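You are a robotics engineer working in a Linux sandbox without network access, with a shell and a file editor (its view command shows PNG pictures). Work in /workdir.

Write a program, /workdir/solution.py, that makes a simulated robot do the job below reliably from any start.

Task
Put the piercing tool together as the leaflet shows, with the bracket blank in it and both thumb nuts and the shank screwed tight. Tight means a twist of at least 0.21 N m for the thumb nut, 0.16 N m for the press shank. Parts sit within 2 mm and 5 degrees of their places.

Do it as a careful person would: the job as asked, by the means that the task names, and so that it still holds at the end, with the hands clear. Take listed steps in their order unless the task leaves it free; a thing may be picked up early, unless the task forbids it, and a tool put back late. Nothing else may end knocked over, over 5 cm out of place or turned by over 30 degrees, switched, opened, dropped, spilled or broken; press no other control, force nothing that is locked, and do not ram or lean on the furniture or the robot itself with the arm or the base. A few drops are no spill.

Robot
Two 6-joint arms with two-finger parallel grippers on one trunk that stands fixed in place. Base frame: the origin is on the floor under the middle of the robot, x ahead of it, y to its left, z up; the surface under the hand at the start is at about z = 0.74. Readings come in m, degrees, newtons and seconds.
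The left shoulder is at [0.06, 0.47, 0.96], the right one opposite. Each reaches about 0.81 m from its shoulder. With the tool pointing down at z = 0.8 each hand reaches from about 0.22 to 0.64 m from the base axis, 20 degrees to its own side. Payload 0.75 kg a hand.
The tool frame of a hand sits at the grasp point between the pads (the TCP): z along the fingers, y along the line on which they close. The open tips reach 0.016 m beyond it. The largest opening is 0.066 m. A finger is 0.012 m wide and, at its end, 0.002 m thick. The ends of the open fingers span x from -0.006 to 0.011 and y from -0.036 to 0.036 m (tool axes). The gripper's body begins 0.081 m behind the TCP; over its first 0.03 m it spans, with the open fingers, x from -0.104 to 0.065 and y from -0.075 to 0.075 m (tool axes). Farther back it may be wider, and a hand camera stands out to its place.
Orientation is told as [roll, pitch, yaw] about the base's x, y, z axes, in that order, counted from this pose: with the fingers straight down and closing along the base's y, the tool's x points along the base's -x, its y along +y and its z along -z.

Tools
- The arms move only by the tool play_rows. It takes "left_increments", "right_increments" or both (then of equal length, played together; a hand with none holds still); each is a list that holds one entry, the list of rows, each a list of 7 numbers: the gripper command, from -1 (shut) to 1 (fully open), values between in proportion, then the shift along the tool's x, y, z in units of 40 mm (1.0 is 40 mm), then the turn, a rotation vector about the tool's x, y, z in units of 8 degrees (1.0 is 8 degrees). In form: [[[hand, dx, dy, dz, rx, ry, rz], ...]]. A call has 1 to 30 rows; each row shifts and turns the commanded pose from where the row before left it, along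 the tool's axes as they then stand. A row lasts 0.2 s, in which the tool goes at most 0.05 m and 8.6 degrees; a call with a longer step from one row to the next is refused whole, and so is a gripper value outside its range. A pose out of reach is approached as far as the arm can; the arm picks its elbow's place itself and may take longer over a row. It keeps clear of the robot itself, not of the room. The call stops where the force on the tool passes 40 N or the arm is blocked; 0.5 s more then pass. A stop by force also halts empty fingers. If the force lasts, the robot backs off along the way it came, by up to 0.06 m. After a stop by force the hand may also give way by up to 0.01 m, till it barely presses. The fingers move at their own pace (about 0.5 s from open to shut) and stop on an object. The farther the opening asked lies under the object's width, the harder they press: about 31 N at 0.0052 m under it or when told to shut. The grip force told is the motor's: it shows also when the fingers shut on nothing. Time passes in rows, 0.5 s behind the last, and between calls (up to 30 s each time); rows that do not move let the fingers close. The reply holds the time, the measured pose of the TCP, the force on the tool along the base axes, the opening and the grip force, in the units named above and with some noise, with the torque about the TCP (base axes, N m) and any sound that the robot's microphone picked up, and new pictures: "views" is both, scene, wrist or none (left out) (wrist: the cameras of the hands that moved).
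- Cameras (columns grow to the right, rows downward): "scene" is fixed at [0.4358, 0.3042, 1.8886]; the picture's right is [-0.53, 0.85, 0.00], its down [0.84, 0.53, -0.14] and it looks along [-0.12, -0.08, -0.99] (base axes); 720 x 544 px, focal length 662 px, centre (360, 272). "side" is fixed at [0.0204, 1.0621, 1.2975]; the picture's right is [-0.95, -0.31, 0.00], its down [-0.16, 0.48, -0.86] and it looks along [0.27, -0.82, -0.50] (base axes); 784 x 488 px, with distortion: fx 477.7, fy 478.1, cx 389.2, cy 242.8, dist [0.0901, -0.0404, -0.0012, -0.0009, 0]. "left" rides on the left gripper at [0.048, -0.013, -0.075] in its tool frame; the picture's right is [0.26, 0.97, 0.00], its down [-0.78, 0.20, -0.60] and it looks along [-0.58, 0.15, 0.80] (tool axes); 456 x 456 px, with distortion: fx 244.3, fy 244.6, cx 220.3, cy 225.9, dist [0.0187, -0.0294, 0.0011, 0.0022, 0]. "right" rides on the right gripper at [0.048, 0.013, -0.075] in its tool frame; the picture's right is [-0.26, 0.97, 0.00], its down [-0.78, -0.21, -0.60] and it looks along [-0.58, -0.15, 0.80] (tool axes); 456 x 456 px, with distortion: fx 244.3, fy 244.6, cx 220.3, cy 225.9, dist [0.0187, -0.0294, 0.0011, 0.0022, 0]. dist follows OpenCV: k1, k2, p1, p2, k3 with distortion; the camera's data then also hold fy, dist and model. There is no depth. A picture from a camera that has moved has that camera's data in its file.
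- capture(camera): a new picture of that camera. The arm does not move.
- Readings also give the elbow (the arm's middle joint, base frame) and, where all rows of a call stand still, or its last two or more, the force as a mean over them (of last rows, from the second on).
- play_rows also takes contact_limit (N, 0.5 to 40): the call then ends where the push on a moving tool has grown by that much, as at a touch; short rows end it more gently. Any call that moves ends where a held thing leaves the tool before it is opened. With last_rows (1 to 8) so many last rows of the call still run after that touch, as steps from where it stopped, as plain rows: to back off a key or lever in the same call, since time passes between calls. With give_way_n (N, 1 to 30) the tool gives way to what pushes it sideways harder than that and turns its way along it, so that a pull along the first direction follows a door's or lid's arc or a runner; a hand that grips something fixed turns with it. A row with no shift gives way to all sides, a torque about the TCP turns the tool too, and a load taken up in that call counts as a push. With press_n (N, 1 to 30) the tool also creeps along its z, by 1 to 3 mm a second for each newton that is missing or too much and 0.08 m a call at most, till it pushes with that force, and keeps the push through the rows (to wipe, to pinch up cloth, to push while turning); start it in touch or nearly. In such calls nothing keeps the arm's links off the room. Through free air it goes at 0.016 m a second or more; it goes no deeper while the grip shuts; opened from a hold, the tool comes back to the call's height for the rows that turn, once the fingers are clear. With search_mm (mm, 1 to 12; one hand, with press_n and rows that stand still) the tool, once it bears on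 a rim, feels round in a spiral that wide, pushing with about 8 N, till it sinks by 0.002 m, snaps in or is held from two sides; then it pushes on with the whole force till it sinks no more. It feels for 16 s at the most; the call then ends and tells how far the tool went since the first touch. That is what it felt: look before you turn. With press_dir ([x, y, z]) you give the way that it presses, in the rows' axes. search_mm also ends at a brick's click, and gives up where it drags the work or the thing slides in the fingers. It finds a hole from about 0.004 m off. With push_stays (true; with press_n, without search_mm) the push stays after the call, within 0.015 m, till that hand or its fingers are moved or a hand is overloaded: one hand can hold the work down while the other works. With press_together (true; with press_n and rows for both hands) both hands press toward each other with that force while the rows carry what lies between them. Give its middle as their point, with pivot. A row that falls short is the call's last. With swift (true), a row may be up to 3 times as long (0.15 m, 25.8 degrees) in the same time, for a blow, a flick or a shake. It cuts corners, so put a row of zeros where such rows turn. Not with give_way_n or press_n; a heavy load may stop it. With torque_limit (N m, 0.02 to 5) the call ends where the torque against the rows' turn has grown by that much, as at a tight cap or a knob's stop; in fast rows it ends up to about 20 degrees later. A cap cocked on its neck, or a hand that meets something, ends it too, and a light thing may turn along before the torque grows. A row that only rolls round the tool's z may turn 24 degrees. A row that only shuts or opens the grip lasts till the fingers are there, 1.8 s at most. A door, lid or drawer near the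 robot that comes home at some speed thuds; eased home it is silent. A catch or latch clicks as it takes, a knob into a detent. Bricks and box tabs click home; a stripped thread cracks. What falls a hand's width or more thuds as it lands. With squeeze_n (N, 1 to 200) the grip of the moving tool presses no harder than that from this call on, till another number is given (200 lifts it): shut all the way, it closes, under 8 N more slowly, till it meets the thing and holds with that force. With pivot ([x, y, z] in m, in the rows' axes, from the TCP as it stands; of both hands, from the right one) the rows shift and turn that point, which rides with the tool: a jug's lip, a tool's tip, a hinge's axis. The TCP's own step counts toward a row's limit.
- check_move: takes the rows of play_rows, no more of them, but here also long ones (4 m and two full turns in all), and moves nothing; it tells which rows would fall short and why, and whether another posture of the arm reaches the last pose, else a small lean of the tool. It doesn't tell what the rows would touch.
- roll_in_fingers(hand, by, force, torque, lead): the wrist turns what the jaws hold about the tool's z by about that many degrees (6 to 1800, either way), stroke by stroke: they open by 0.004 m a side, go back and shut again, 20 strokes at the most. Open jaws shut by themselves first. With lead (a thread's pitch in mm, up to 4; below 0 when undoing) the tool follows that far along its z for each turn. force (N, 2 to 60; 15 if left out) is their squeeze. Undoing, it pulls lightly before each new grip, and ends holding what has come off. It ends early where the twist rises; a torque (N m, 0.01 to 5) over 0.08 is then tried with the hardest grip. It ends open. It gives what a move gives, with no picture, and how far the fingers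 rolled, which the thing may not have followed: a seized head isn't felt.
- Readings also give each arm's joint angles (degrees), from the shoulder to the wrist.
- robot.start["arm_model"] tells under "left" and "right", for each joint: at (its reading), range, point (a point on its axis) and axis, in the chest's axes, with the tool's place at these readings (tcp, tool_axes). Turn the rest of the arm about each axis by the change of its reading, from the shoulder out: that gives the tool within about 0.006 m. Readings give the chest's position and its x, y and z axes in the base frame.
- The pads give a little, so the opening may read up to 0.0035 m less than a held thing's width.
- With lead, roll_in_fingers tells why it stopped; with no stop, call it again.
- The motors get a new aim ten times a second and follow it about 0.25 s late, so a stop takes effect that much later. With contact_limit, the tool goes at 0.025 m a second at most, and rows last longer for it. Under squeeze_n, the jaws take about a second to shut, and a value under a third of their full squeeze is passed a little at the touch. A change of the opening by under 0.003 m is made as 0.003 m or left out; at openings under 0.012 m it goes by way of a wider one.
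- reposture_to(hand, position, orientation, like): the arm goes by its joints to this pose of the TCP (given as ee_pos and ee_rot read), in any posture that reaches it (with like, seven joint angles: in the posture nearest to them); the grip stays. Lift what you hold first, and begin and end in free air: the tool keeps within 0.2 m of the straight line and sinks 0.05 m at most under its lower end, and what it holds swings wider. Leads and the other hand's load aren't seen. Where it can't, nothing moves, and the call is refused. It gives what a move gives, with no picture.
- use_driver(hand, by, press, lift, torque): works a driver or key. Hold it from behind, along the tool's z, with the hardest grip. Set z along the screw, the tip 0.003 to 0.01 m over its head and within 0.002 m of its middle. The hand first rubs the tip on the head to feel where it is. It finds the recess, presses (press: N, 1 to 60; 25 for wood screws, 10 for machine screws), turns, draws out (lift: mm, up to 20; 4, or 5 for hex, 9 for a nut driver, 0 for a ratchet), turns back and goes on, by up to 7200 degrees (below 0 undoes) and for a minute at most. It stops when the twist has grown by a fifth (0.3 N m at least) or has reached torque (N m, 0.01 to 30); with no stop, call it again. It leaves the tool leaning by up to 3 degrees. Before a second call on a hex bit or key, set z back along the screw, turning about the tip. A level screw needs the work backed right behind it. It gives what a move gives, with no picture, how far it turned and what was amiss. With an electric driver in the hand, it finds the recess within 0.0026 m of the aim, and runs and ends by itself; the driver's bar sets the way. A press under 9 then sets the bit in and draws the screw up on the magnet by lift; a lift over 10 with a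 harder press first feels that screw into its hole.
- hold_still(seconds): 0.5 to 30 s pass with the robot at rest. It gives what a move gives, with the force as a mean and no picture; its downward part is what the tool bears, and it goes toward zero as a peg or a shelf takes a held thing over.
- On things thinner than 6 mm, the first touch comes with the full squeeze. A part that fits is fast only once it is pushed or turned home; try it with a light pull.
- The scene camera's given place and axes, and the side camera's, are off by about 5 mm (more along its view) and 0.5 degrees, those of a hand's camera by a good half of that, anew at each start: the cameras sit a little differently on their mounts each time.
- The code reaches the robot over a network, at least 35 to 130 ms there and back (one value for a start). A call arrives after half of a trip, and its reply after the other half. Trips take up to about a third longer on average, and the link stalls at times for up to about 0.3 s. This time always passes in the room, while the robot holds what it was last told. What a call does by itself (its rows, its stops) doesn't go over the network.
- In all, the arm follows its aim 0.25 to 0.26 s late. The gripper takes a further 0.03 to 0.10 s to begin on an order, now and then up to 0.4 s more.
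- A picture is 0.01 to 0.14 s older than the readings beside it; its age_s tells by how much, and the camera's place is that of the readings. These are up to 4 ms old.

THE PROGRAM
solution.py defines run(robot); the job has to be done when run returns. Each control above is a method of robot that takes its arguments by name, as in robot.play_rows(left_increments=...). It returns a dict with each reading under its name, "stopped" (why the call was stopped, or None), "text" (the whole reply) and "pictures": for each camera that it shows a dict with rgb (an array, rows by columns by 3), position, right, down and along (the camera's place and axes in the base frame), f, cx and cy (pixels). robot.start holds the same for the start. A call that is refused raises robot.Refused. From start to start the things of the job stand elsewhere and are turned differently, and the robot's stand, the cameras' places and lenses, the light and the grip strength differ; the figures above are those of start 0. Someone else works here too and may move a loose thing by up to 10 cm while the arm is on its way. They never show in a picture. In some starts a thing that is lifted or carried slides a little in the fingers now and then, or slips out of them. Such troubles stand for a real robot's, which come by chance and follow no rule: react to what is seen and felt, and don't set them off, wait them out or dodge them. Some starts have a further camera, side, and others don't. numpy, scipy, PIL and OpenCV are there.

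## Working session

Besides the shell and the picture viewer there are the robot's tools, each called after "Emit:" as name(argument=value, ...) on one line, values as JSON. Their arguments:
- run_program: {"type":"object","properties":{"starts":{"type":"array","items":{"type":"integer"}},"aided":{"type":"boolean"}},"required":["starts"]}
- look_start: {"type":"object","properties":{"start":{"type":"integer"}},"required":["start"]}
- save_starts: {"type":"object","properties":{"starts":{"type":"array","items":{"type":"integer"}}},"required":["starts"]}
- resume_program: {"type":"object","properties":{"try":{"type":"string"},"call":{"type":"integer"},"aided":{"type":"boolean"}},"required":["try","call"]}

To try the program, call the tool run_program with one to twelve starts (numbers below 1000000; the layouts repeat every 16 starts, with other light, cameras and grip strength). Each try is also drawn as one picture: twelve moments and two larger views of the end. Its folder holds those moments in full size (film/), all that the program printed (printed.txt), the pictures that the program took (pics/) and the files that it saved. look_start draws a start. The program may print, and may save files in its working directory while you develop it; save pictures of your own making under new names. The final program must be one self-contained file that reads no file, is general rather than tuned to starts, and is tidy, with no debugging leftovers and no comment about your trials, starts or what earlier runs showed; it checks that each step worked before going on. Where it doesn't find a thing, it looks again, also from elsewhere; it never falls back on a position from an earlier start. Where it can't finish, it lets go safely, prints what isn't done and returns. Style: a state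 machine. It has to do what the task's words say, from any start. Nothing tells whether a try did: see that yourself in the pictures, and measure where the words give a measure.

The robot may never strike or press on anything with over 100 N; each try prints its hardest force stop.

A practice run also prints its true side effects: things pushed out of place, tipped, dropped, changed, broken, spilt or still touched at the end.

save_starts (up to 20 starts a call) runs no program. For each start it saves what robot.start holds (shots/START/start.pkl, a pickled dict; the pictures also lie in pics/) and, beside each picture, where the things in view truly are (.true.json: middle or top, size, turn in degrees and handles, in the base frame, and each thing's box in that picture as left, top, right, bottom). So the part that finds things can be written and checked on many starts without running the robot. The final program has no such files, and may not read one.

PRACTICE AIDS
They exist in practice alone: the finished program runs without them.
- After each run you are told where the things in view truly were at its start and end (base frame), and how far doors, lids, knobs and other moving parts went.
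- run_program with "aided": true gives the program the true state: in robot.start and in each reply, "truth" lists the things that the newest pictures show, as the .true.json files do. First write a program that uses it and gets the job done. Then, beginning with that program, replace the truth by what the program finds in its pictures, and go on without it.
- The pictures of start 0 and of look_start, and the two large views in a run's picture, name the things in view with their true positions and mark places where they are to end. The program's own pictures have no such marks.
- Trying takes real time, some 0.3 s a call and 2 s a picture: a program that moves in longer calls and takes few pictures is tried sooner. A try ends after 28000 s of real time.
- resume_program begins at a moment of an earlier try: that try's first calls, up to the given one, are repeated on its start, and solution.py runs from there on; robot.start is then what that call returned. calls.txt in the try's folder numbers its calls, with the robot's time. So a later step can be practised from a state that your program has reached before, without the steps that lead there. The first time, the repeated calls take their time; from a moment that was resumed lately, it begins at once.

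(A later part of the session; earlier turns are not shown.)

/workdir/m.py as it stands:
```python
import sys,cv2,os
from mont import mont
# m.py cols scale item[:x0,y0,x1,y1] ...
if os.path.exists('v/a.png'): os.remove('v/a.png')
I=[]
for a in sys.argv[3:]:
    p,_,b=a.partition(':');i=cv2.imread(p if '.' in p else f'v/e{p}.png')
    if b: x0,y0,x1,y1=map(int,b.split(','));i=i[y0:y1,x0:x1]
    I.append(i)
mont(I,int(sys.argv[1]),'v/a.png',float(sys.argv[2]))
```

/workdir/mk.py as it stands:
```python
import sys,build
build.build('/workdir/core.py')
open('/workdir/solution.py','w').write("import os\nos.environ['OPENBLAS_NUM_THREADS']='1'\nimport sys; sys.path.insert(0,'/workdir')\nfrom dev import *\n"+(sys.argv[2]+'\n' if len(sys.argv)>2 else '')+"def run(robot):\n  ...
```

View /workdir/runs/073_start170/film.png

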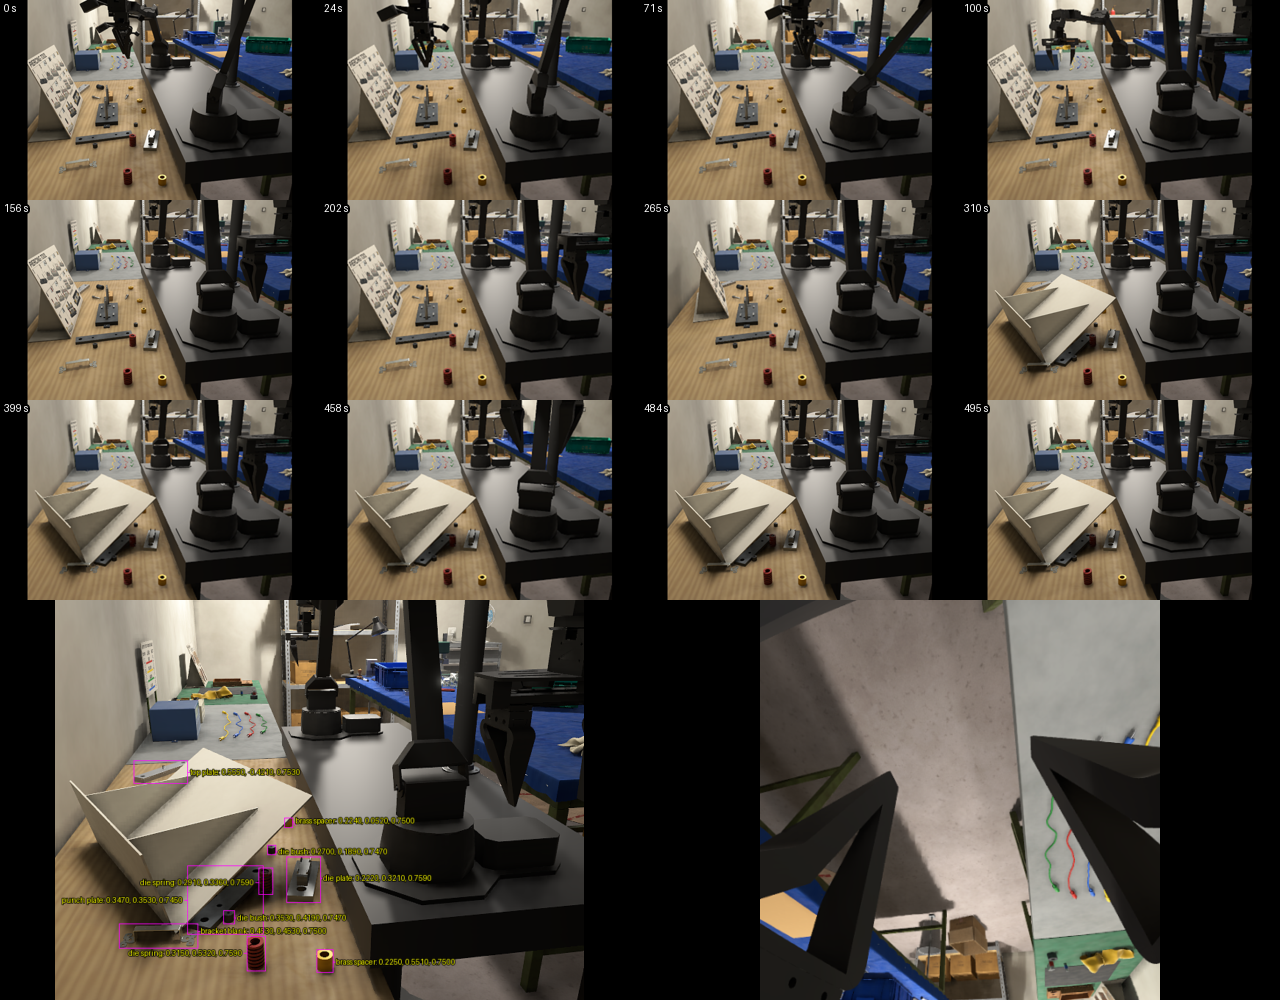

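View /workdir/runs/073_start172/film.png

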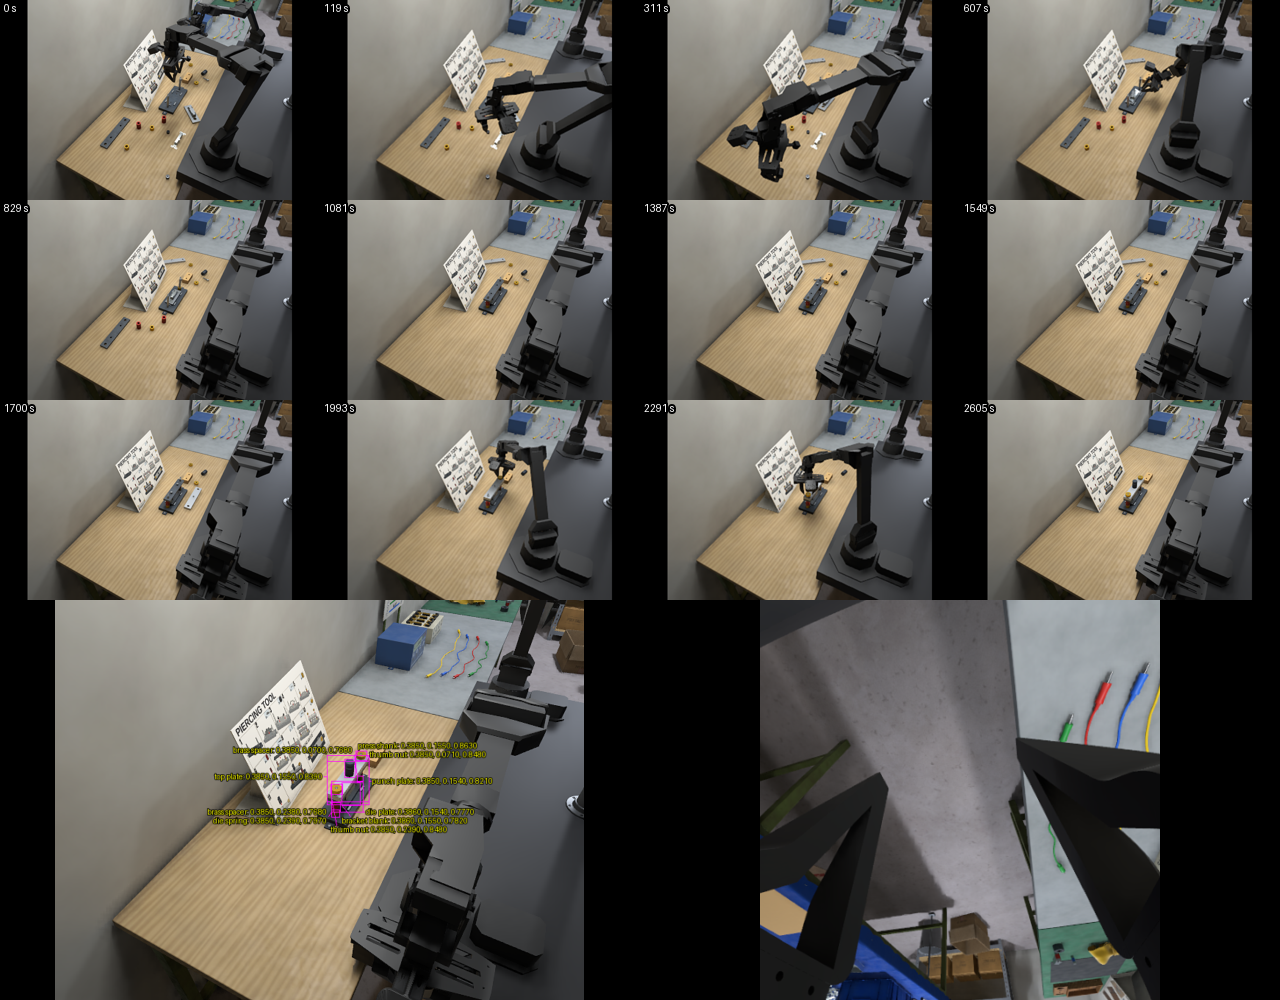

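```bash
cd /workdir; cat > pl.py <<'E'
import glob,os,sys
run=sys.argv[1];a,b=(int(sys.argv[2]),int(sys.argv[3])) if len(sys.argv)>2 else (0,99999)
F=sorted(glob.glob(f'runs/{run}/pics/*.png'),key=lambda f:int(os.path.basename(f).split('_')[0]))
print(' '.join(os.path.basename(f)[:-4] for f in F if a<=int(os.path.basename(f).split('_')[0])<=b))
E
python pl.py 073_start170; cat runs/073_start170/calls.txt | awk '{printf "%s:%s:%s ",$1,$2,substr($4,1,4)}'; cat src/s55_clear.py
```

```text
000_scene 000_left 000_right 000_side 008_scene 011_left 014_left 020_right 023_right 029_left 032_left 039_right 042_right 046_right 053_left 055_left 059_left 064_scene 067_right 069_right 072_right 077_left 079_left 081_left 085_scene 089_left 090_left 095_scene 097_left 100_left 102_left 106_scene 109_right 110_right 113_right 115_right 120_scene 122_right 126_scene 128_right 131_scene 133_left 137_left 144_scene 146_left 154_scene 157_left 160_left 162_left 165_scene 168_left 170_left 175_scene 180_scene 185_scene 190_scene 195_scene 200_scene
1:4.3:play 2:5.2:repo 3:11.9:play 4:13.3:play 5:14.2:repo 6:14.3:capt 7:24.2:play 8:25.1:play 9:29.5:play 10:30.3:play 11:37.7:play 12:38.5:repo 13:45.3:play 14:46.1:play 15:56.3:play 16:57.2:play 17:66.0:play 18:66.9:repo 19:71.2:play 20:72.1:play 21:79.9:play 22:80.7:play 23:85.8:play 24:86.6:repo 25:93.4:play 26:95.3:play 27:96.1:play 28:100.5:play 29:101.3:play 30:108.2:play 31:111.1:play 32:111.9:play 33:118.9:play 34:121.9:play 35:122.7:repo 36:129.5:play 37:130.3:play 38:135.4:play 39:136.3:play 40:143.2:play 41:144.6:play 42:145.5:play 43:152.5:play 44:154.9:play 45:155.8:repo 46:156.1:capt 47:166.0:play 48:166.9:play 49:173.5:play 50:174.3:play 51:178.1:play 52:178.9:play 53:184.6:play 54:185.4:repo 55:189.8:play 56:190.6:play 57:193.0:play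 58:193.8:play 59:197.2:play 60:198.1:play 61:202.0:play 62:202.8:repo 63:202.9:capt 64:212.1:play 65:214.4:play 66:215.2:play 67:216.1:play 68:223.6:play 69:225.9:play 70:226.7:repo 71:226.8:capt 72:236.9:play 73:237.8:play 74:250.2:play 75:251.0:play 76:256.1:play 77:256.9:play 78:264.5:play 79:265.4:repo 80:265.5:capt 81:275.4:play 82:277.4:play 83:278.3:play 84:279.1:play 85:292.3:play 86:293.1:play 87:297.7:play 88:298.6:play 89:306.4:play 90:308.6:play 91:309.4:repo 92:309.6:capt 93:320.5:play 94:321.3:play 95:328.3:play 96:329.2:repo 97:329.3:capt 98:338.4:play 99:339.3:play 100:345.5:play 101:346.3:repo 102:346.4:capt 103:353.3:play 104:354.1:play 105:362.7:play 106:364.8:play 107:365.6:play 108:369.0:play 109:370.1:repo 110:370.9:play 111:371.8:repo 112:378.1:play 113:379.0:repo 114:379.1:capt 115:386.8:play 116:387.6:play 117:391.1:play 118:391.9:repo 119:392.8:play 120:393.7:repo 121:398.4:play 122:399.3:repo 123:399.4:capt 124:408.9:play 125:410.5:play 126:411.3:play 127:421.4:play 128:422.2:play 129:425.0:play 130:425.8:play 131:431.9:play 132:432.7:repo 133:432.9:capt 134:441.8:play 135:443.4:play 136:444.2:play 137:450.1:play 138:451.0:play 139:458.3:play 140:460.9:play 141:461.8:repo 142:461.9:capt 143:464.7:play 144:465.6:repo 145:466.4:play 146:467.3:repo 147:467.4:capt 148:470.4:play 149:471.3:repo 150:472.1:play 151:473.0:repo 152:473.1:capt 153:476.0:play 154:476.8:repo 155:477.7:play 156:478.5:repo 157:478.6:capt 158:481.4:play 159:482.3:repo 160:483.1:play 161:483.9:repo 162:484.1:capt 163:486.9:play 164:487.8:repo 165:488.6:play 166:489.4:repo 167:489.6:capt 168:492.4:play 169:493.2:repo 170:494.1:play 171:494.9:repo # ------------------------------------------------------------------ keeping clear of things

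FAR_ENOUGH = 30 * MM


def lattice(first, second, *counts):
    """Points all through the solid between two rectangles."""
    u, v, w = (grid.reshape(-1, 1) for grid in np.meshgrid(*[np.linspace(0, 1, n) for n in counts]))
    a, b, c, d = first[:, None] * (1 - w) + second[:, None] * w
    return ((a * (1 - u) + b * u) * (1 - v) + (d * (1 - u) + c * u) * v) * MM


def hand_points(side, opening):
    """Points all over a hand in the tool's frame, and the margin that each has to keep."""
    y, camera = opening / MM / 2, -13 if side == "left" else 13
    fingers, body = [], []
    for s in (1, -1):
        knuckle = rectangle(-20, 18, s * (y + 4.9), s * (y + 25.3), -35)
        fingers.append(lattice(rectangle(-1.9, 8.4, s * y, s * (y + 2.5), 16.5), knuckle, 3, 2, 10))
        body.append(lattice(rectangle(-26, 28, s * (y + 9), s * (y + 28), -48),
                            rectangle(-28, 15, s * (y + 9), s * (y + 32), -75), 4, 2, 3))
    for (x0, x1, y0, y1, z0, z1), counts in (((-37, 30, -75, 75, -81, -81), (7, 11, 1)),
                                             ((38, 65, camera - 10, camera + 10, -68, -90), (3, 3, 2)),
                                             ((-113, -60, -22, 22, -96, -134), (4, 4, 2)),
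                                             ((-38, 30, -35, 35, -110, -230), (2, 3, 5))):
        body.append(lattice(rectangle(x0, x1, y0, y1, z0), rectangle(x0, x1, y0, y1, z1), *counts))
    fingers, body = np.vstack(fingers), np.vstack(body)
    return np.vstack([fingers, body]), np.concatenate([np.zeros(len(fingers)), np.full(len(body), 3 * MM)])


def part_points(shape):
    return np.vstack([shape.corners, shape.points[::4]])


def carry_all(poses, points):
    return (points @ poses[:, :3, :3].transpose(0, 2, 1) + poses[:, None, :3, 3]).astype(np.float32)


def room_by_trunk(side, tools):
    """How far the hand stays from where the robot holds it off its trunk, which it does as if the fingers were open."""
    points = hand_points(side, WIDEST)[0]
    ahead, above = (tools[:, axis, :3] @ points.T + tools[:, axis, 3:] - TRUNK.corners[:, axis].max() for axis in (0, 2))
    return np.hypot(np.maximum(ahead, 0), np.maximum(above, 0)).min(1) - 15 * MM


class Obstacles:
    """Solids, each continued straight down to the table: what is clear of them can be reached from above."""

    def __init__(self, bodies):
        self.groups = []
        for shape, T, margin in bodies:
            solids = []
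            for corners, _ in shape.solids:
                tops = carry(T, corners)
                planes = ConvexHull(np.vstack([tops, tops * [1, 1, 0]])).equations
                solids.append((np.unique(planes.round(6), axis=0) - [0, 0, 0, margin]).astype(np.float32))
            corners = carry(T, shape.corners)
            self.groups.append(((corners.min(0) - margin) * [1, 1, 0], corners.max(0) + margin, solids))

    def gaps(self, points, far=FAR_ENOUGH):
        """The distance of each point from the nearest solid, told up to far."""
        flat = points.reshape(-1, 3)
        gaps, least, most = np.full(len(flat), far, np.float32), flat.min(0) - far, flat.max(0) + far
        x, y, z = np.ascontiguousarray(flat.T)
        for low, high, solids in self.groups:
            if (low < most).all() and (high > least).all():
                near = np.nonzero((z < high[2] + far) & (x > low[0] - far) & (x < high[0] + far)
                                  & (y > low[1] - far) & (y < high[1] + far))[0]
                close = flat[near].T
                gaps[near] = np.min([gaps[near]] + [(planes[:, :3] @ close + planes[:, 3:]).max(0) for planes in solids], 0)
        return gaps.reshape(points.shape[:-1])

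    def crowding(self, side, opening, tools, least=0.5 * MM):
        """What it costs to have the hand at each of the poses: infinity where it keeps less than the least gap."""
        points, margins = hand_points(side, opening)
        points = carry_all(tools, points)
        gaps, by_trunk = self.gaps(points, 12 * MM), room_by_trunk(side, tools)
        closeness = np.maximum(1 - (gaps - margins) / (8 * MM), 0) ** 2
        over_table = (points[..., 2] - TABLE - 2.5 * margins).min(1)
        costs = 2 * closeness.max(1) ** 2 + 0.1 * closeness.sum(1) + 4 * np.maximum(1 - by_trunk / (12 * MM), 0) ** 2
        return np.where((gaps.min(1) < least) | (over_table < 0.3 * MM) | (by_trunk < 0), np.inf, costs)
```

```bash
cd /workdir; cp solution.py solution_073.keep; P=runs/073_start170/pics; python m.py 2 1.0 $P/008_scene.png $P/064_scene.png $P/095_scene.png $P/106_scene.png; python mk.py "until=lambda j,n:G.calls>100 or n=='pick'"; cat src/s60_bench.py
```

```text
# ------------------------------------------------------------------ what is on the table

WALL = Shape(500).box(0, 100, -1500, 1500, 0, 1500)
PLAINLY_SEEN, FAIRLY_SEEN = 0.66, 0.44  # of an outline
WORK_AREA = ((MAP_POINTS[..., 0] > 0.19) & (MAP_POINTS[..., 0] < 0.74) & (MAP_POINTS[..., 1] > -0.44)
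             & (MAP_POINTS[..., 1] < 0.72))


class Thing(Frame):
    def __init__(self, room, kind, rest, place, shift, turn):
        super().__init__(room, np.eye(4), np.zeros((6, 6)))
        self.kind = kind
        self.lay(room, rest, place, shift, turn)

    def lay(self, room, rest, place, shift, turn):
        """It rests on the table, within about shift (mm) and turn (degrees) of the place."""
        T = rest.at(*place)
        spread = spread_of(np.array([shift, shift, 0.15]), np.array([0.05, 0.05, turn if rest.period else 0]))
        self.put(room, T, carried_spread(lever(T[:3, 3] - [*place[:2], TABLE]), spread))
        self.rest, self.examined = rest, False

    @property
    def fallen(self):
        return self.rest not in self.kind.rests

    @property
    def place(self):
        return self.rest.place_of(self.pose)

    @property
    def middle(self):
        return carry(self.pose, self.kind.shape.middle)

    def doubt(self, other):
        """The standard deviation of its position relative to another frame."""
        return np.sqrt(np.trace(carried_spread(self.seen_from(other)[1][:3], self.belief.spread)))


def guesses_about(thing):
    """The kinds, rests and places that a thing on the table may truly have."""
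    for kind in KINDS[3:]:
        if kind.colour == thing.kind.colour and 0.45 < kind.shape.radius / thing.kind.shape.radius < 2.2:
            stride = 30 * DEG if kind.shape.radius < SMALL else np.pi
            for rest in kind.rests:
                for yaw in thing.place[2] + (wrapped(np.arange(0, rest.period - DEG, stride), rest.period) if rest.period else np.zeros(1)):
                    yield kind, rest, (*(thing.middle - carry(rest.at(0, 0, yaw), kind.shape.middle))[:2], yaw)


class View:
    """A picture with the camera that took it; it holds as long as that camera stays where it is."""

    def __init__(self, bench, camera, picture):
        self.bench, self.belief, self.camera, self.picture = bench, bench.belief, camera, picture
        self.hand = camera.parent if isinstance(camera.parent, Hand) else None
        self.fingers = [(finger_shape(self.hand.opening), self.hand.pose, 1.5 * MM)] if self.hand else []

    def _hiding(self, bodies):
        def hidden(points):
            found = np.zeros(len(points), bool)
            for shape, T, margin in bodies:
                change = inverse(T) @ camera
                ahead = np.nonzero(~found)[0]
                found[ahead] = shape.hides(carry(change, points[ahead]), change[:3, 3], margin)
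            return found

        camera = self.camera.pose
        return hidden

    def _in_front_of(self, thing):
        """The bodies that may hide a part of the thing."""
        eye, bodies = self.camera.pose[:3, 3], self.fingers + self.bench.robot_bodies(self.hand)
        ray = thing.middle - eye
        for other in self.bench.things:
            way = other.middle - eye
            apart = length(way - ray * np.clip(way @ ray / (ray @ ray), 0, 1))
            if other is not thing and apart < other.kind.shape.radius + thing.kind.shape.radius:
                bodies.append((other.kind.shape, other.pose, -0.7 * MM))
        return bodies

    def fit(self, thing, jump=0, stand_in_for=None):
        """The thing's outline, sought as far away as it is in doubt or may have jumped (in its parent's axes)."""
        expected, rows = thing.seen_from(self.camera)
        turned = axes_change(self.camera.pose[:3, :3].T @ thing.parent.pose[:3, :3])
        spread = carried_spread(rows, self.belief.spread) + thing.kind.roughness
        wide = spread + carried_spread(turned, jump + np.zeros((6, 6)))
        outline = fit_outline(self.picture, thing.kind.shape, expected, wide, self._hiding(self._in_front_of(stand_in_for or thing)))
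        if outline:
            outline.jumped = self._evidence(outline, wide) - self._evidence(outline, spread) > 4
        return outline

    @staticmethod
    def _evidence(outline, spread):
        mix = np.eye(6) + spread @ outline.information
        return 0.5 * (outline.pull @ np.linalg.solve(mix, spread @ outline.pull) - np.linalg.slogdet(mix)[1])

    def accept(self, frame, outline, roughness, alone=False):
        blur = np.linalg.inv(np.eye(6) + outline.information @ roughness)
        self.belief.update(frame.seen_from(self.camera)[1], blur @ outline.information, blur @ outline.pull, frame if alone else None)

    def observe(self, thing, jump=0, least_share=0.0):
        """Improves the belief by this sight of the thing: True if it was seen, False if missed, None if out of view."""
        outline, least_share = self.fit(thing, jump), max(least_share, thing.kind.least_share)
        if outline is None:
            return None
        if outline.share < least_share:
            return False
        if outline.jumped:
            unmoved = self.fit(thing)
            if unmoved and unmoved.share >= least_share and unmoved.explained > outline.explained - 8:
                outline = unmoved
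            else:
                thing.loosen(jump)
        self.accept(thing, outline, thing.kind.roughness)
        return True

    def shows_bore(self, seat):
        """Whether the dark bore of a bush is where it is when that sits home; its rim alone looks like that of the empty seat."""
        grid = np.arange(-30, 31) * 0.25 * MM
        face = np.dstack([*np.meshgrid(grid, grid), np.full((61, 61), BUSH.shape.corners[:, 2].max())])
        light = np.log(self.picture.sample(self.picture.tones[..., 0], self.picture.project(carry(inverse(self.camera.pose) @ seat, face))) + 8)
        light, steps = cv2.blur(light, (7, 7)), np.round(ring(0, 0, 0, 18, 10)[:, :2]).astype(int)
        contrast = np.min([np.roll(light, step, (0, 1)) for step in steps], 0) - light
        return contrast[np.hypot(*np.meshgrid(grid, grid)) < 1.3 * MM].max() > 0.8

    def observe_fingers(self):
        """Learns how the camera sits on the hand."""
        fingers, roughness = Frame(self.hand, np.eye(4), np.zeros((6, 6))), spread_of(0.15, 0.1)
        expected, rows = fingers.seen_from(self.camera)
        outline = fit_outline(self.picture, self.fingers[0][0], expected,
                              carried_spread(rows, self.belief.spread) + roughness, self._hiding([]))
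        if outline and outline.share > 0.5:
            self.accept(fingers, outline, roughness)
        self.belief.remove(fingers)


class Bench:
    """All that the program knows: the hands, the things and the bare parts of the table."""

    def __init__(self, robot):
        self.robot, self.belief = robot, Belief()
        self.room = Room(self.belief)
        self.hands = [Hand(robot, side, self.belief) for side in SIDES]
        self.scene_camera = Frame(self.room, Picture(robot.start["pictures"]["scene"]).told_pose, spread_of(6, 0.5))
        self.cameras = [(camera, camera.local, self.belief.spread_of(camera)) for camera in [self.scene_camera] + [hand.camera for hand in self.hands]]
        self.things = []
        self.clear_map()

    def clear_map(self):
        """Drops what was believed about the table's top and the loose things on it."""
        for thing in self.loose():
            self.forget(thing)
        self.top = np.zeros(MAP_SIZE, bool)
        self.unseen = WORK_AREA.copy()
        self.strange = np.zeros(MAP_SIZE, bool)

    def start_afresh(self):
        """Drops all that was believed about the things and about the errors of arms and cameras."""
        for thing in list(self.things):
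            self.forget(thing)
        for hand in self.hands:
            hand.unlearn()
        for camera, mount, spread in self.cameras:
            camera.put(camera.parent, mount, spread)
        self.clear_map()

    def first(self, kind):
        return next((thing for thing in self.things if thing.kind is kind), None)

    def fitted(self, kind):
        base = self.first(BASE)
        return base if kind is BASE else next(thing for thing in self.things if thing.kind is kind and thing.parent is base)

    def seat_of(self, step):
        base = self.first(BASE)
        host = next((thing for thing in self.things if thing.kind is step.host and thing.parent is base), None)
        return host.pose @ step.seat if host else base.pose @ step.place

    def loose(self):
        return [thing for thing in self.things if thing.parent is self.room and thing.kind not in (BASE, LEAFLET)]

    def odd_spots(self):
        """Where the largest patches are that nothing known explains."""
        odd = cv2.morphologyEx((self.strange & WORK_AREA).astype(np.uint8), cv2.MORPH_OPEN, disc(2 * MM))
        return [middle for _, middle in patches(odd)[:4]]

    def forget(self, thing):
        self.things.remove(thing)
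        self.belief.remove(thing)

    def robot_bodies(self, but=None):
        return [(TRUNK, np.eye(4), 8 * MM)] + [(arm_shape(hand.side, hand.true_joints), np.eye(4), 8 * MM)
                                               for hand in self.hands if hand is not but]

    def obstacles(self, but=None, steps=()):
        """What a hand has to keep clear of, now or when those steps are done too."""
        widths = self.top.sum(1)
        far_edge = MAP_POINTS[widths > widths.max() / 3, 0, 0].max(initial=0.66) - 8 * MM
        bodies = [(TRUNK, np.eye(4), 0.0), (WALL, pose(p=(far_edge, 0, 0)), 0.0)]
        bodies += [(step.kind.shape, self.first(BASE).pose @ step.place, 0.0) for step in steps]
        for thing in self.things:
            if thing is not but and not isinstance(thing.parent, Hand):
                margin = 10 * MM if thing.kind is LEAFLET else 2 * MM if thing in self.loose() else 0.0
                bodies.append((thing.kind.shape, thing.pose, margin))
        return Obstacles(bodies)

    def note_touch(self, thing, host, gap):
        """The held thing is felt to rest on the host, though it was believed to be gap over it."""
        information = np.array([[1 / (0.5 * MM) ** 2]])
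        self.belief.update(thing.seen_from(host)[1][2:3], information, -gap * information[0])

    def look(self, hand):
        return View(self, hand.camera, hand.capture())

    def look_from_above(self):
        return View(self, self.scene_camera, Picture(self.robot.capture(camera="scene")["pictures"]["scene"]))

    def survey(self, view):
        """Forgets the loose things that are seen to be gone and notes what else the view shows on the table."""
        if not self.first(BASE):  # what was taken for loose things may be bits of it
            for thing in self.loose():
                self.forget(thing)
        loose = self.loose()
        screens = self.robot_bodies(view.hand) + [(shape, T, 12 * MM) for shape, T, _ in view.fingers]
        screens += [(thing.kind.shape, thing.pose, 14 * MM if thing.kind is LEAFLET else 4 * MM)
                    for thing in self.things if thing not in loose]
        table = TableView(view.picture, view.camera.pose, screens)
        free = table.known.copy()
        for thing in loose:
            shape, reach = thing.kind.shape, 4 * MM + 2 * thing.doubt(view.camera)
            if table.shows(shape, thing.pose) and table.bare(shape, thing.pose, reach):
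                self.forget(thing)
            else:
                free &= ~table.silhouette(shape, thing.pose, reach)
        once = [kind for kind in (BASE, LEAFLET) if self.first(kind)]
        for find in table.search([kind for kind in KINDS if kind not in once], free):
            thing = self._note(find, table, view)
            if self._confirmed(view, thing):
                free &= ~table.silhouette(find.kind.shape, find.pose, 8 * MM)
            else:
                self.forget(thing)
        self.top |= table.top
        self.unseen &= ~table.in_sight
        self.strange = np.where(table.known, free & (table.matter > 0.5), self.strange)

    def _note(self, find, table, view):
        kind, (x, y, yaw) = find.kind, find.place
        if kind in TWINS:
            kind = TOP_PLATE if table.lightness(kind.shape, find.pose) > 0.18 else PUNCH_PLATE
        if kind is BASE:
            yaw = wrapped(yaw + 90 * DEG, np.pi) - 90 * DEG
        turn = np.clip(2.5 * MM / kind.shape.radius / DEG, 2, 7)
        thing = Thing(self.room, kind, kind.rests[find.kind.rests.index(find.rest)], (x, y, yaw), 3.5, turn)
        self.things.append(thing)
        if kind in (BASE, LEAFLET):  # these are found while the cameras' errors are still unknown
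            shift = np.hypot(8, thing.doubt(view.camera) / MM)
            thing.lay(self.room, thing.rest, thing.place, shift, shift / 6)
        return thing

    def _confirmed(self, view, thing):
        """Whether the edges in the picture bear out a new find, as far as the view can tell."""
        if thing.kind is BASE:
            return view.observe(thing, least_share=PLAINLY_SEEN)
        return not view.hand or thing.kind.shape.radius > SMALL or self._identify(view, thing, FAIRLY_SEEN)

    def _identify(self, view, thing, least_share):
        """Tells what a loose thing is and how it rests, of all that is alike from afar; returns whether any of that fits."""
        rivals = []
        for kind, rest, place in guesses_about(thing):
            rival = Thing(self.room, kind, rest, place, 4, 5)
            outline = view.fit(rival, stand_in_for=thing)
            self.belief.remove(rival)
            if outline and outline.share > max(kind.least_share, least_share if rest is thing.rest else 0.5):
                rivals.append((outline.worth, kind, rest, rest.place_of(view.camera.pose @ outline.pose)))
        if rivals:
            _, thing.kind, rest, place = max(rivals, key=lambda rival: rival[0])
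            thing.lay(self.room, rest, place, 2, 3)
        return bool(rivals)

    def examine(self, view, thing):
        """Takes a close look at a loose thing; returns whether it was seen there."""
        if not thing.examined:
            self._identify(view, thing, 0)
        thing.examined = bool(view.observe(thing, spread_of(np.array([4, 4, 0]), np.array([0, 0, 4 * (thing.rest.period > 0)]))))
        return thing.examined
```

View /workdir/v/a.png

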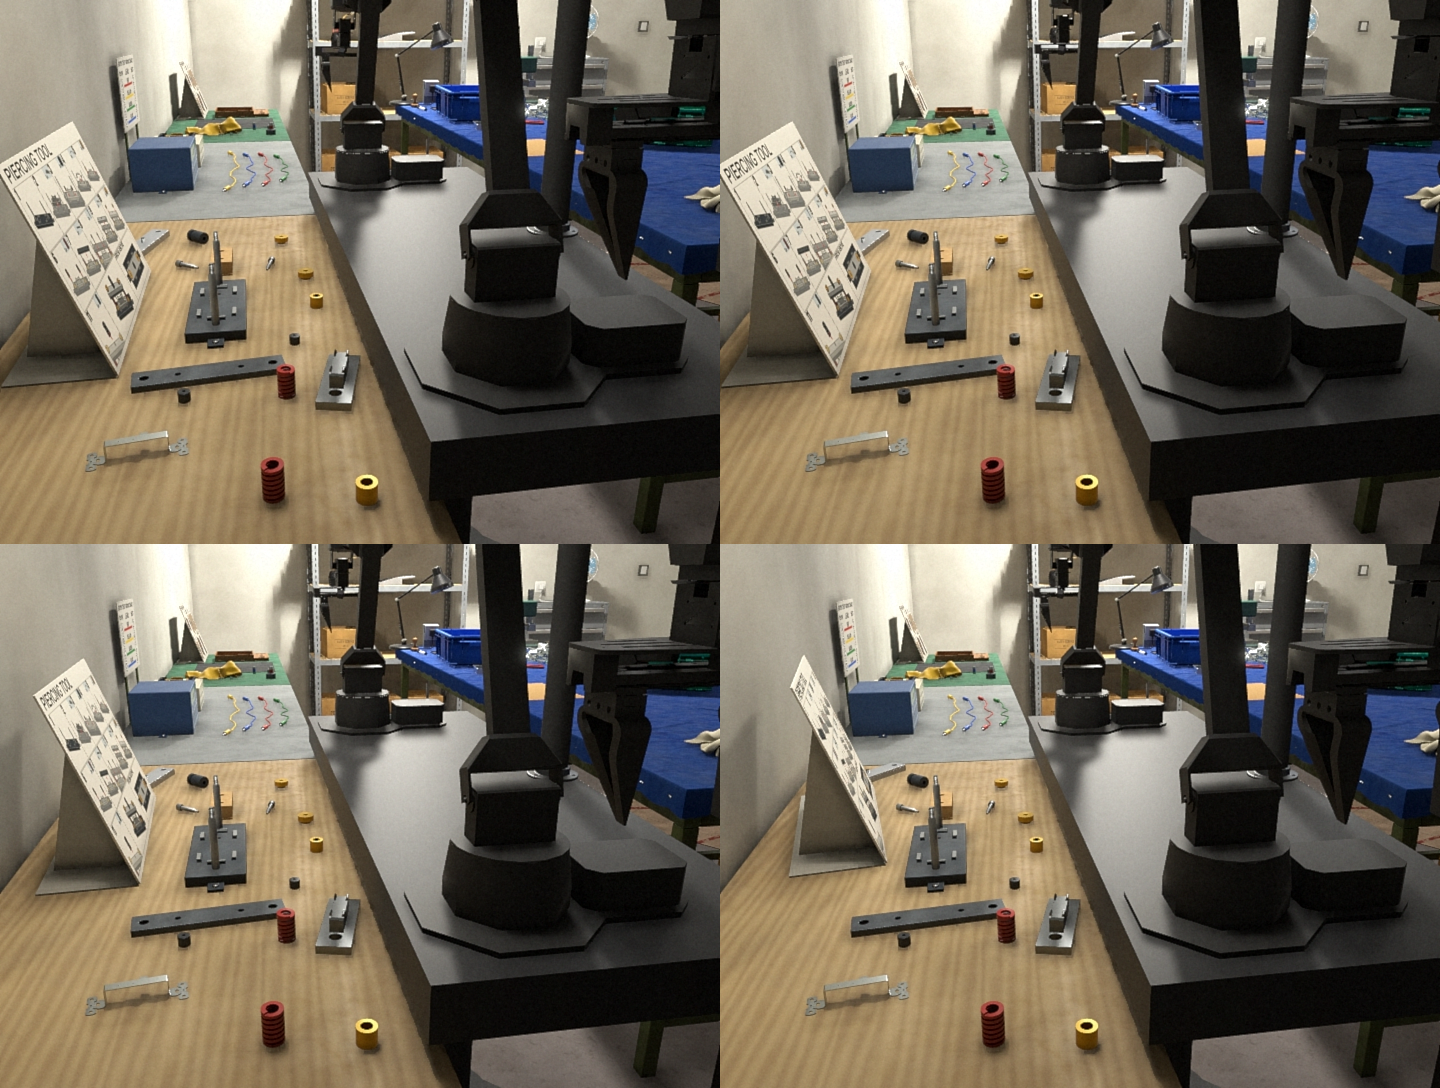

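Emit:
run_program(starts=[170])

```text
start 170: the program ran to its end; ended at 208 s after 64 calls; force stops 0; side effects: none; picture: runs/074_start170/film.png
truly, at the start (base frame, m): die plate middle [0.222, 0.321, 0.759], turned -104.0 degrees; bracket blank middle [0.459, 0.438, 0.75], turned -172.0 degrees; punch plate middle [0.389, 0.271, 0.745], turned -174.0 degrees; top plate middle [0.552, -0.322, 0.753], turned -104.0 degrees; die bush middle [0.418, 0.33, 0.747], turned -6.0 degrees; brass spacer middle [0.224, 0.052, 0.75], turned -176.0 degrees; die spring middle [0.315, 0.532, 0.759], turned -137.0 degrees; piercing punch middle [0.452, -0.183, 0.745], turned 62.0 degrees; die bush middle [0.27, 0.189, 0.747], turned 131.0 degrees; brass spacer middle [0.225, 0.551, 0.75], turned 146.0 degrees; die spring middle [0.291, 0.336, 0.759], turned -67.0 degrees; piercing punch middle [0.294, -0.163, 0.745], turned -13.0 degrees; thumb nut middle [0.263, -0.317, 0.747], turned 144.0 degrees; thumb nut middle [0.23, -0.087, 0.747], turned -137.0 degrees; press shank middle [0.442, -0.35, 0.753], turned 133.0 degrees; leaflet middle [0.586, 0.047, 0.883], turned -89.0 degrees
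truly, at the end (base frame, m): die plate middle [0.222, 0.321, 0.759], turned -104.0 degrees; bracket blank middle [0.459, 0.438, 0.75], turned -172.0 degrees; punch plate middle [0.389, 0.271, 0.745], turned -174.0 degrees; top plate middle [0.552, -0.322, 0.753], turned -104.0 degrees; die bush middle [0.418, 0.33, 0.747], turned -6.0 degrees; brass spacer middle [0.224, 0.052, 0.75], turned -176.0 degrees; die spring middle [0.315, 0.532, 0.759], turned -137.0 degrees; piercing punch middle [0.452, -0.183, 0.745], turned 62.0 degrees; die bush middle [0.27, 0.189, 0.747], turned 131.0 degrees; brass spacer middle [0.225, 0.551, 0.75], turned 146.0 degrees; die spring middle [0.291, 0.336, 0.759], turned -67.0 degrees; piercing punch middle [0.294, -0.163, 0.745], turned -13.0 degrees; thumb nut middle [0.263, -0.317, 0.747], turned 144.0 degrees; thumb nut middle [0.23, -0.087, 0.747], turned -137.0 degrees; press shank middle [0.442, -0.35, 0.753], turned 133.0 degrees
end pick die plate calls 64 t 208 cpu 45
```

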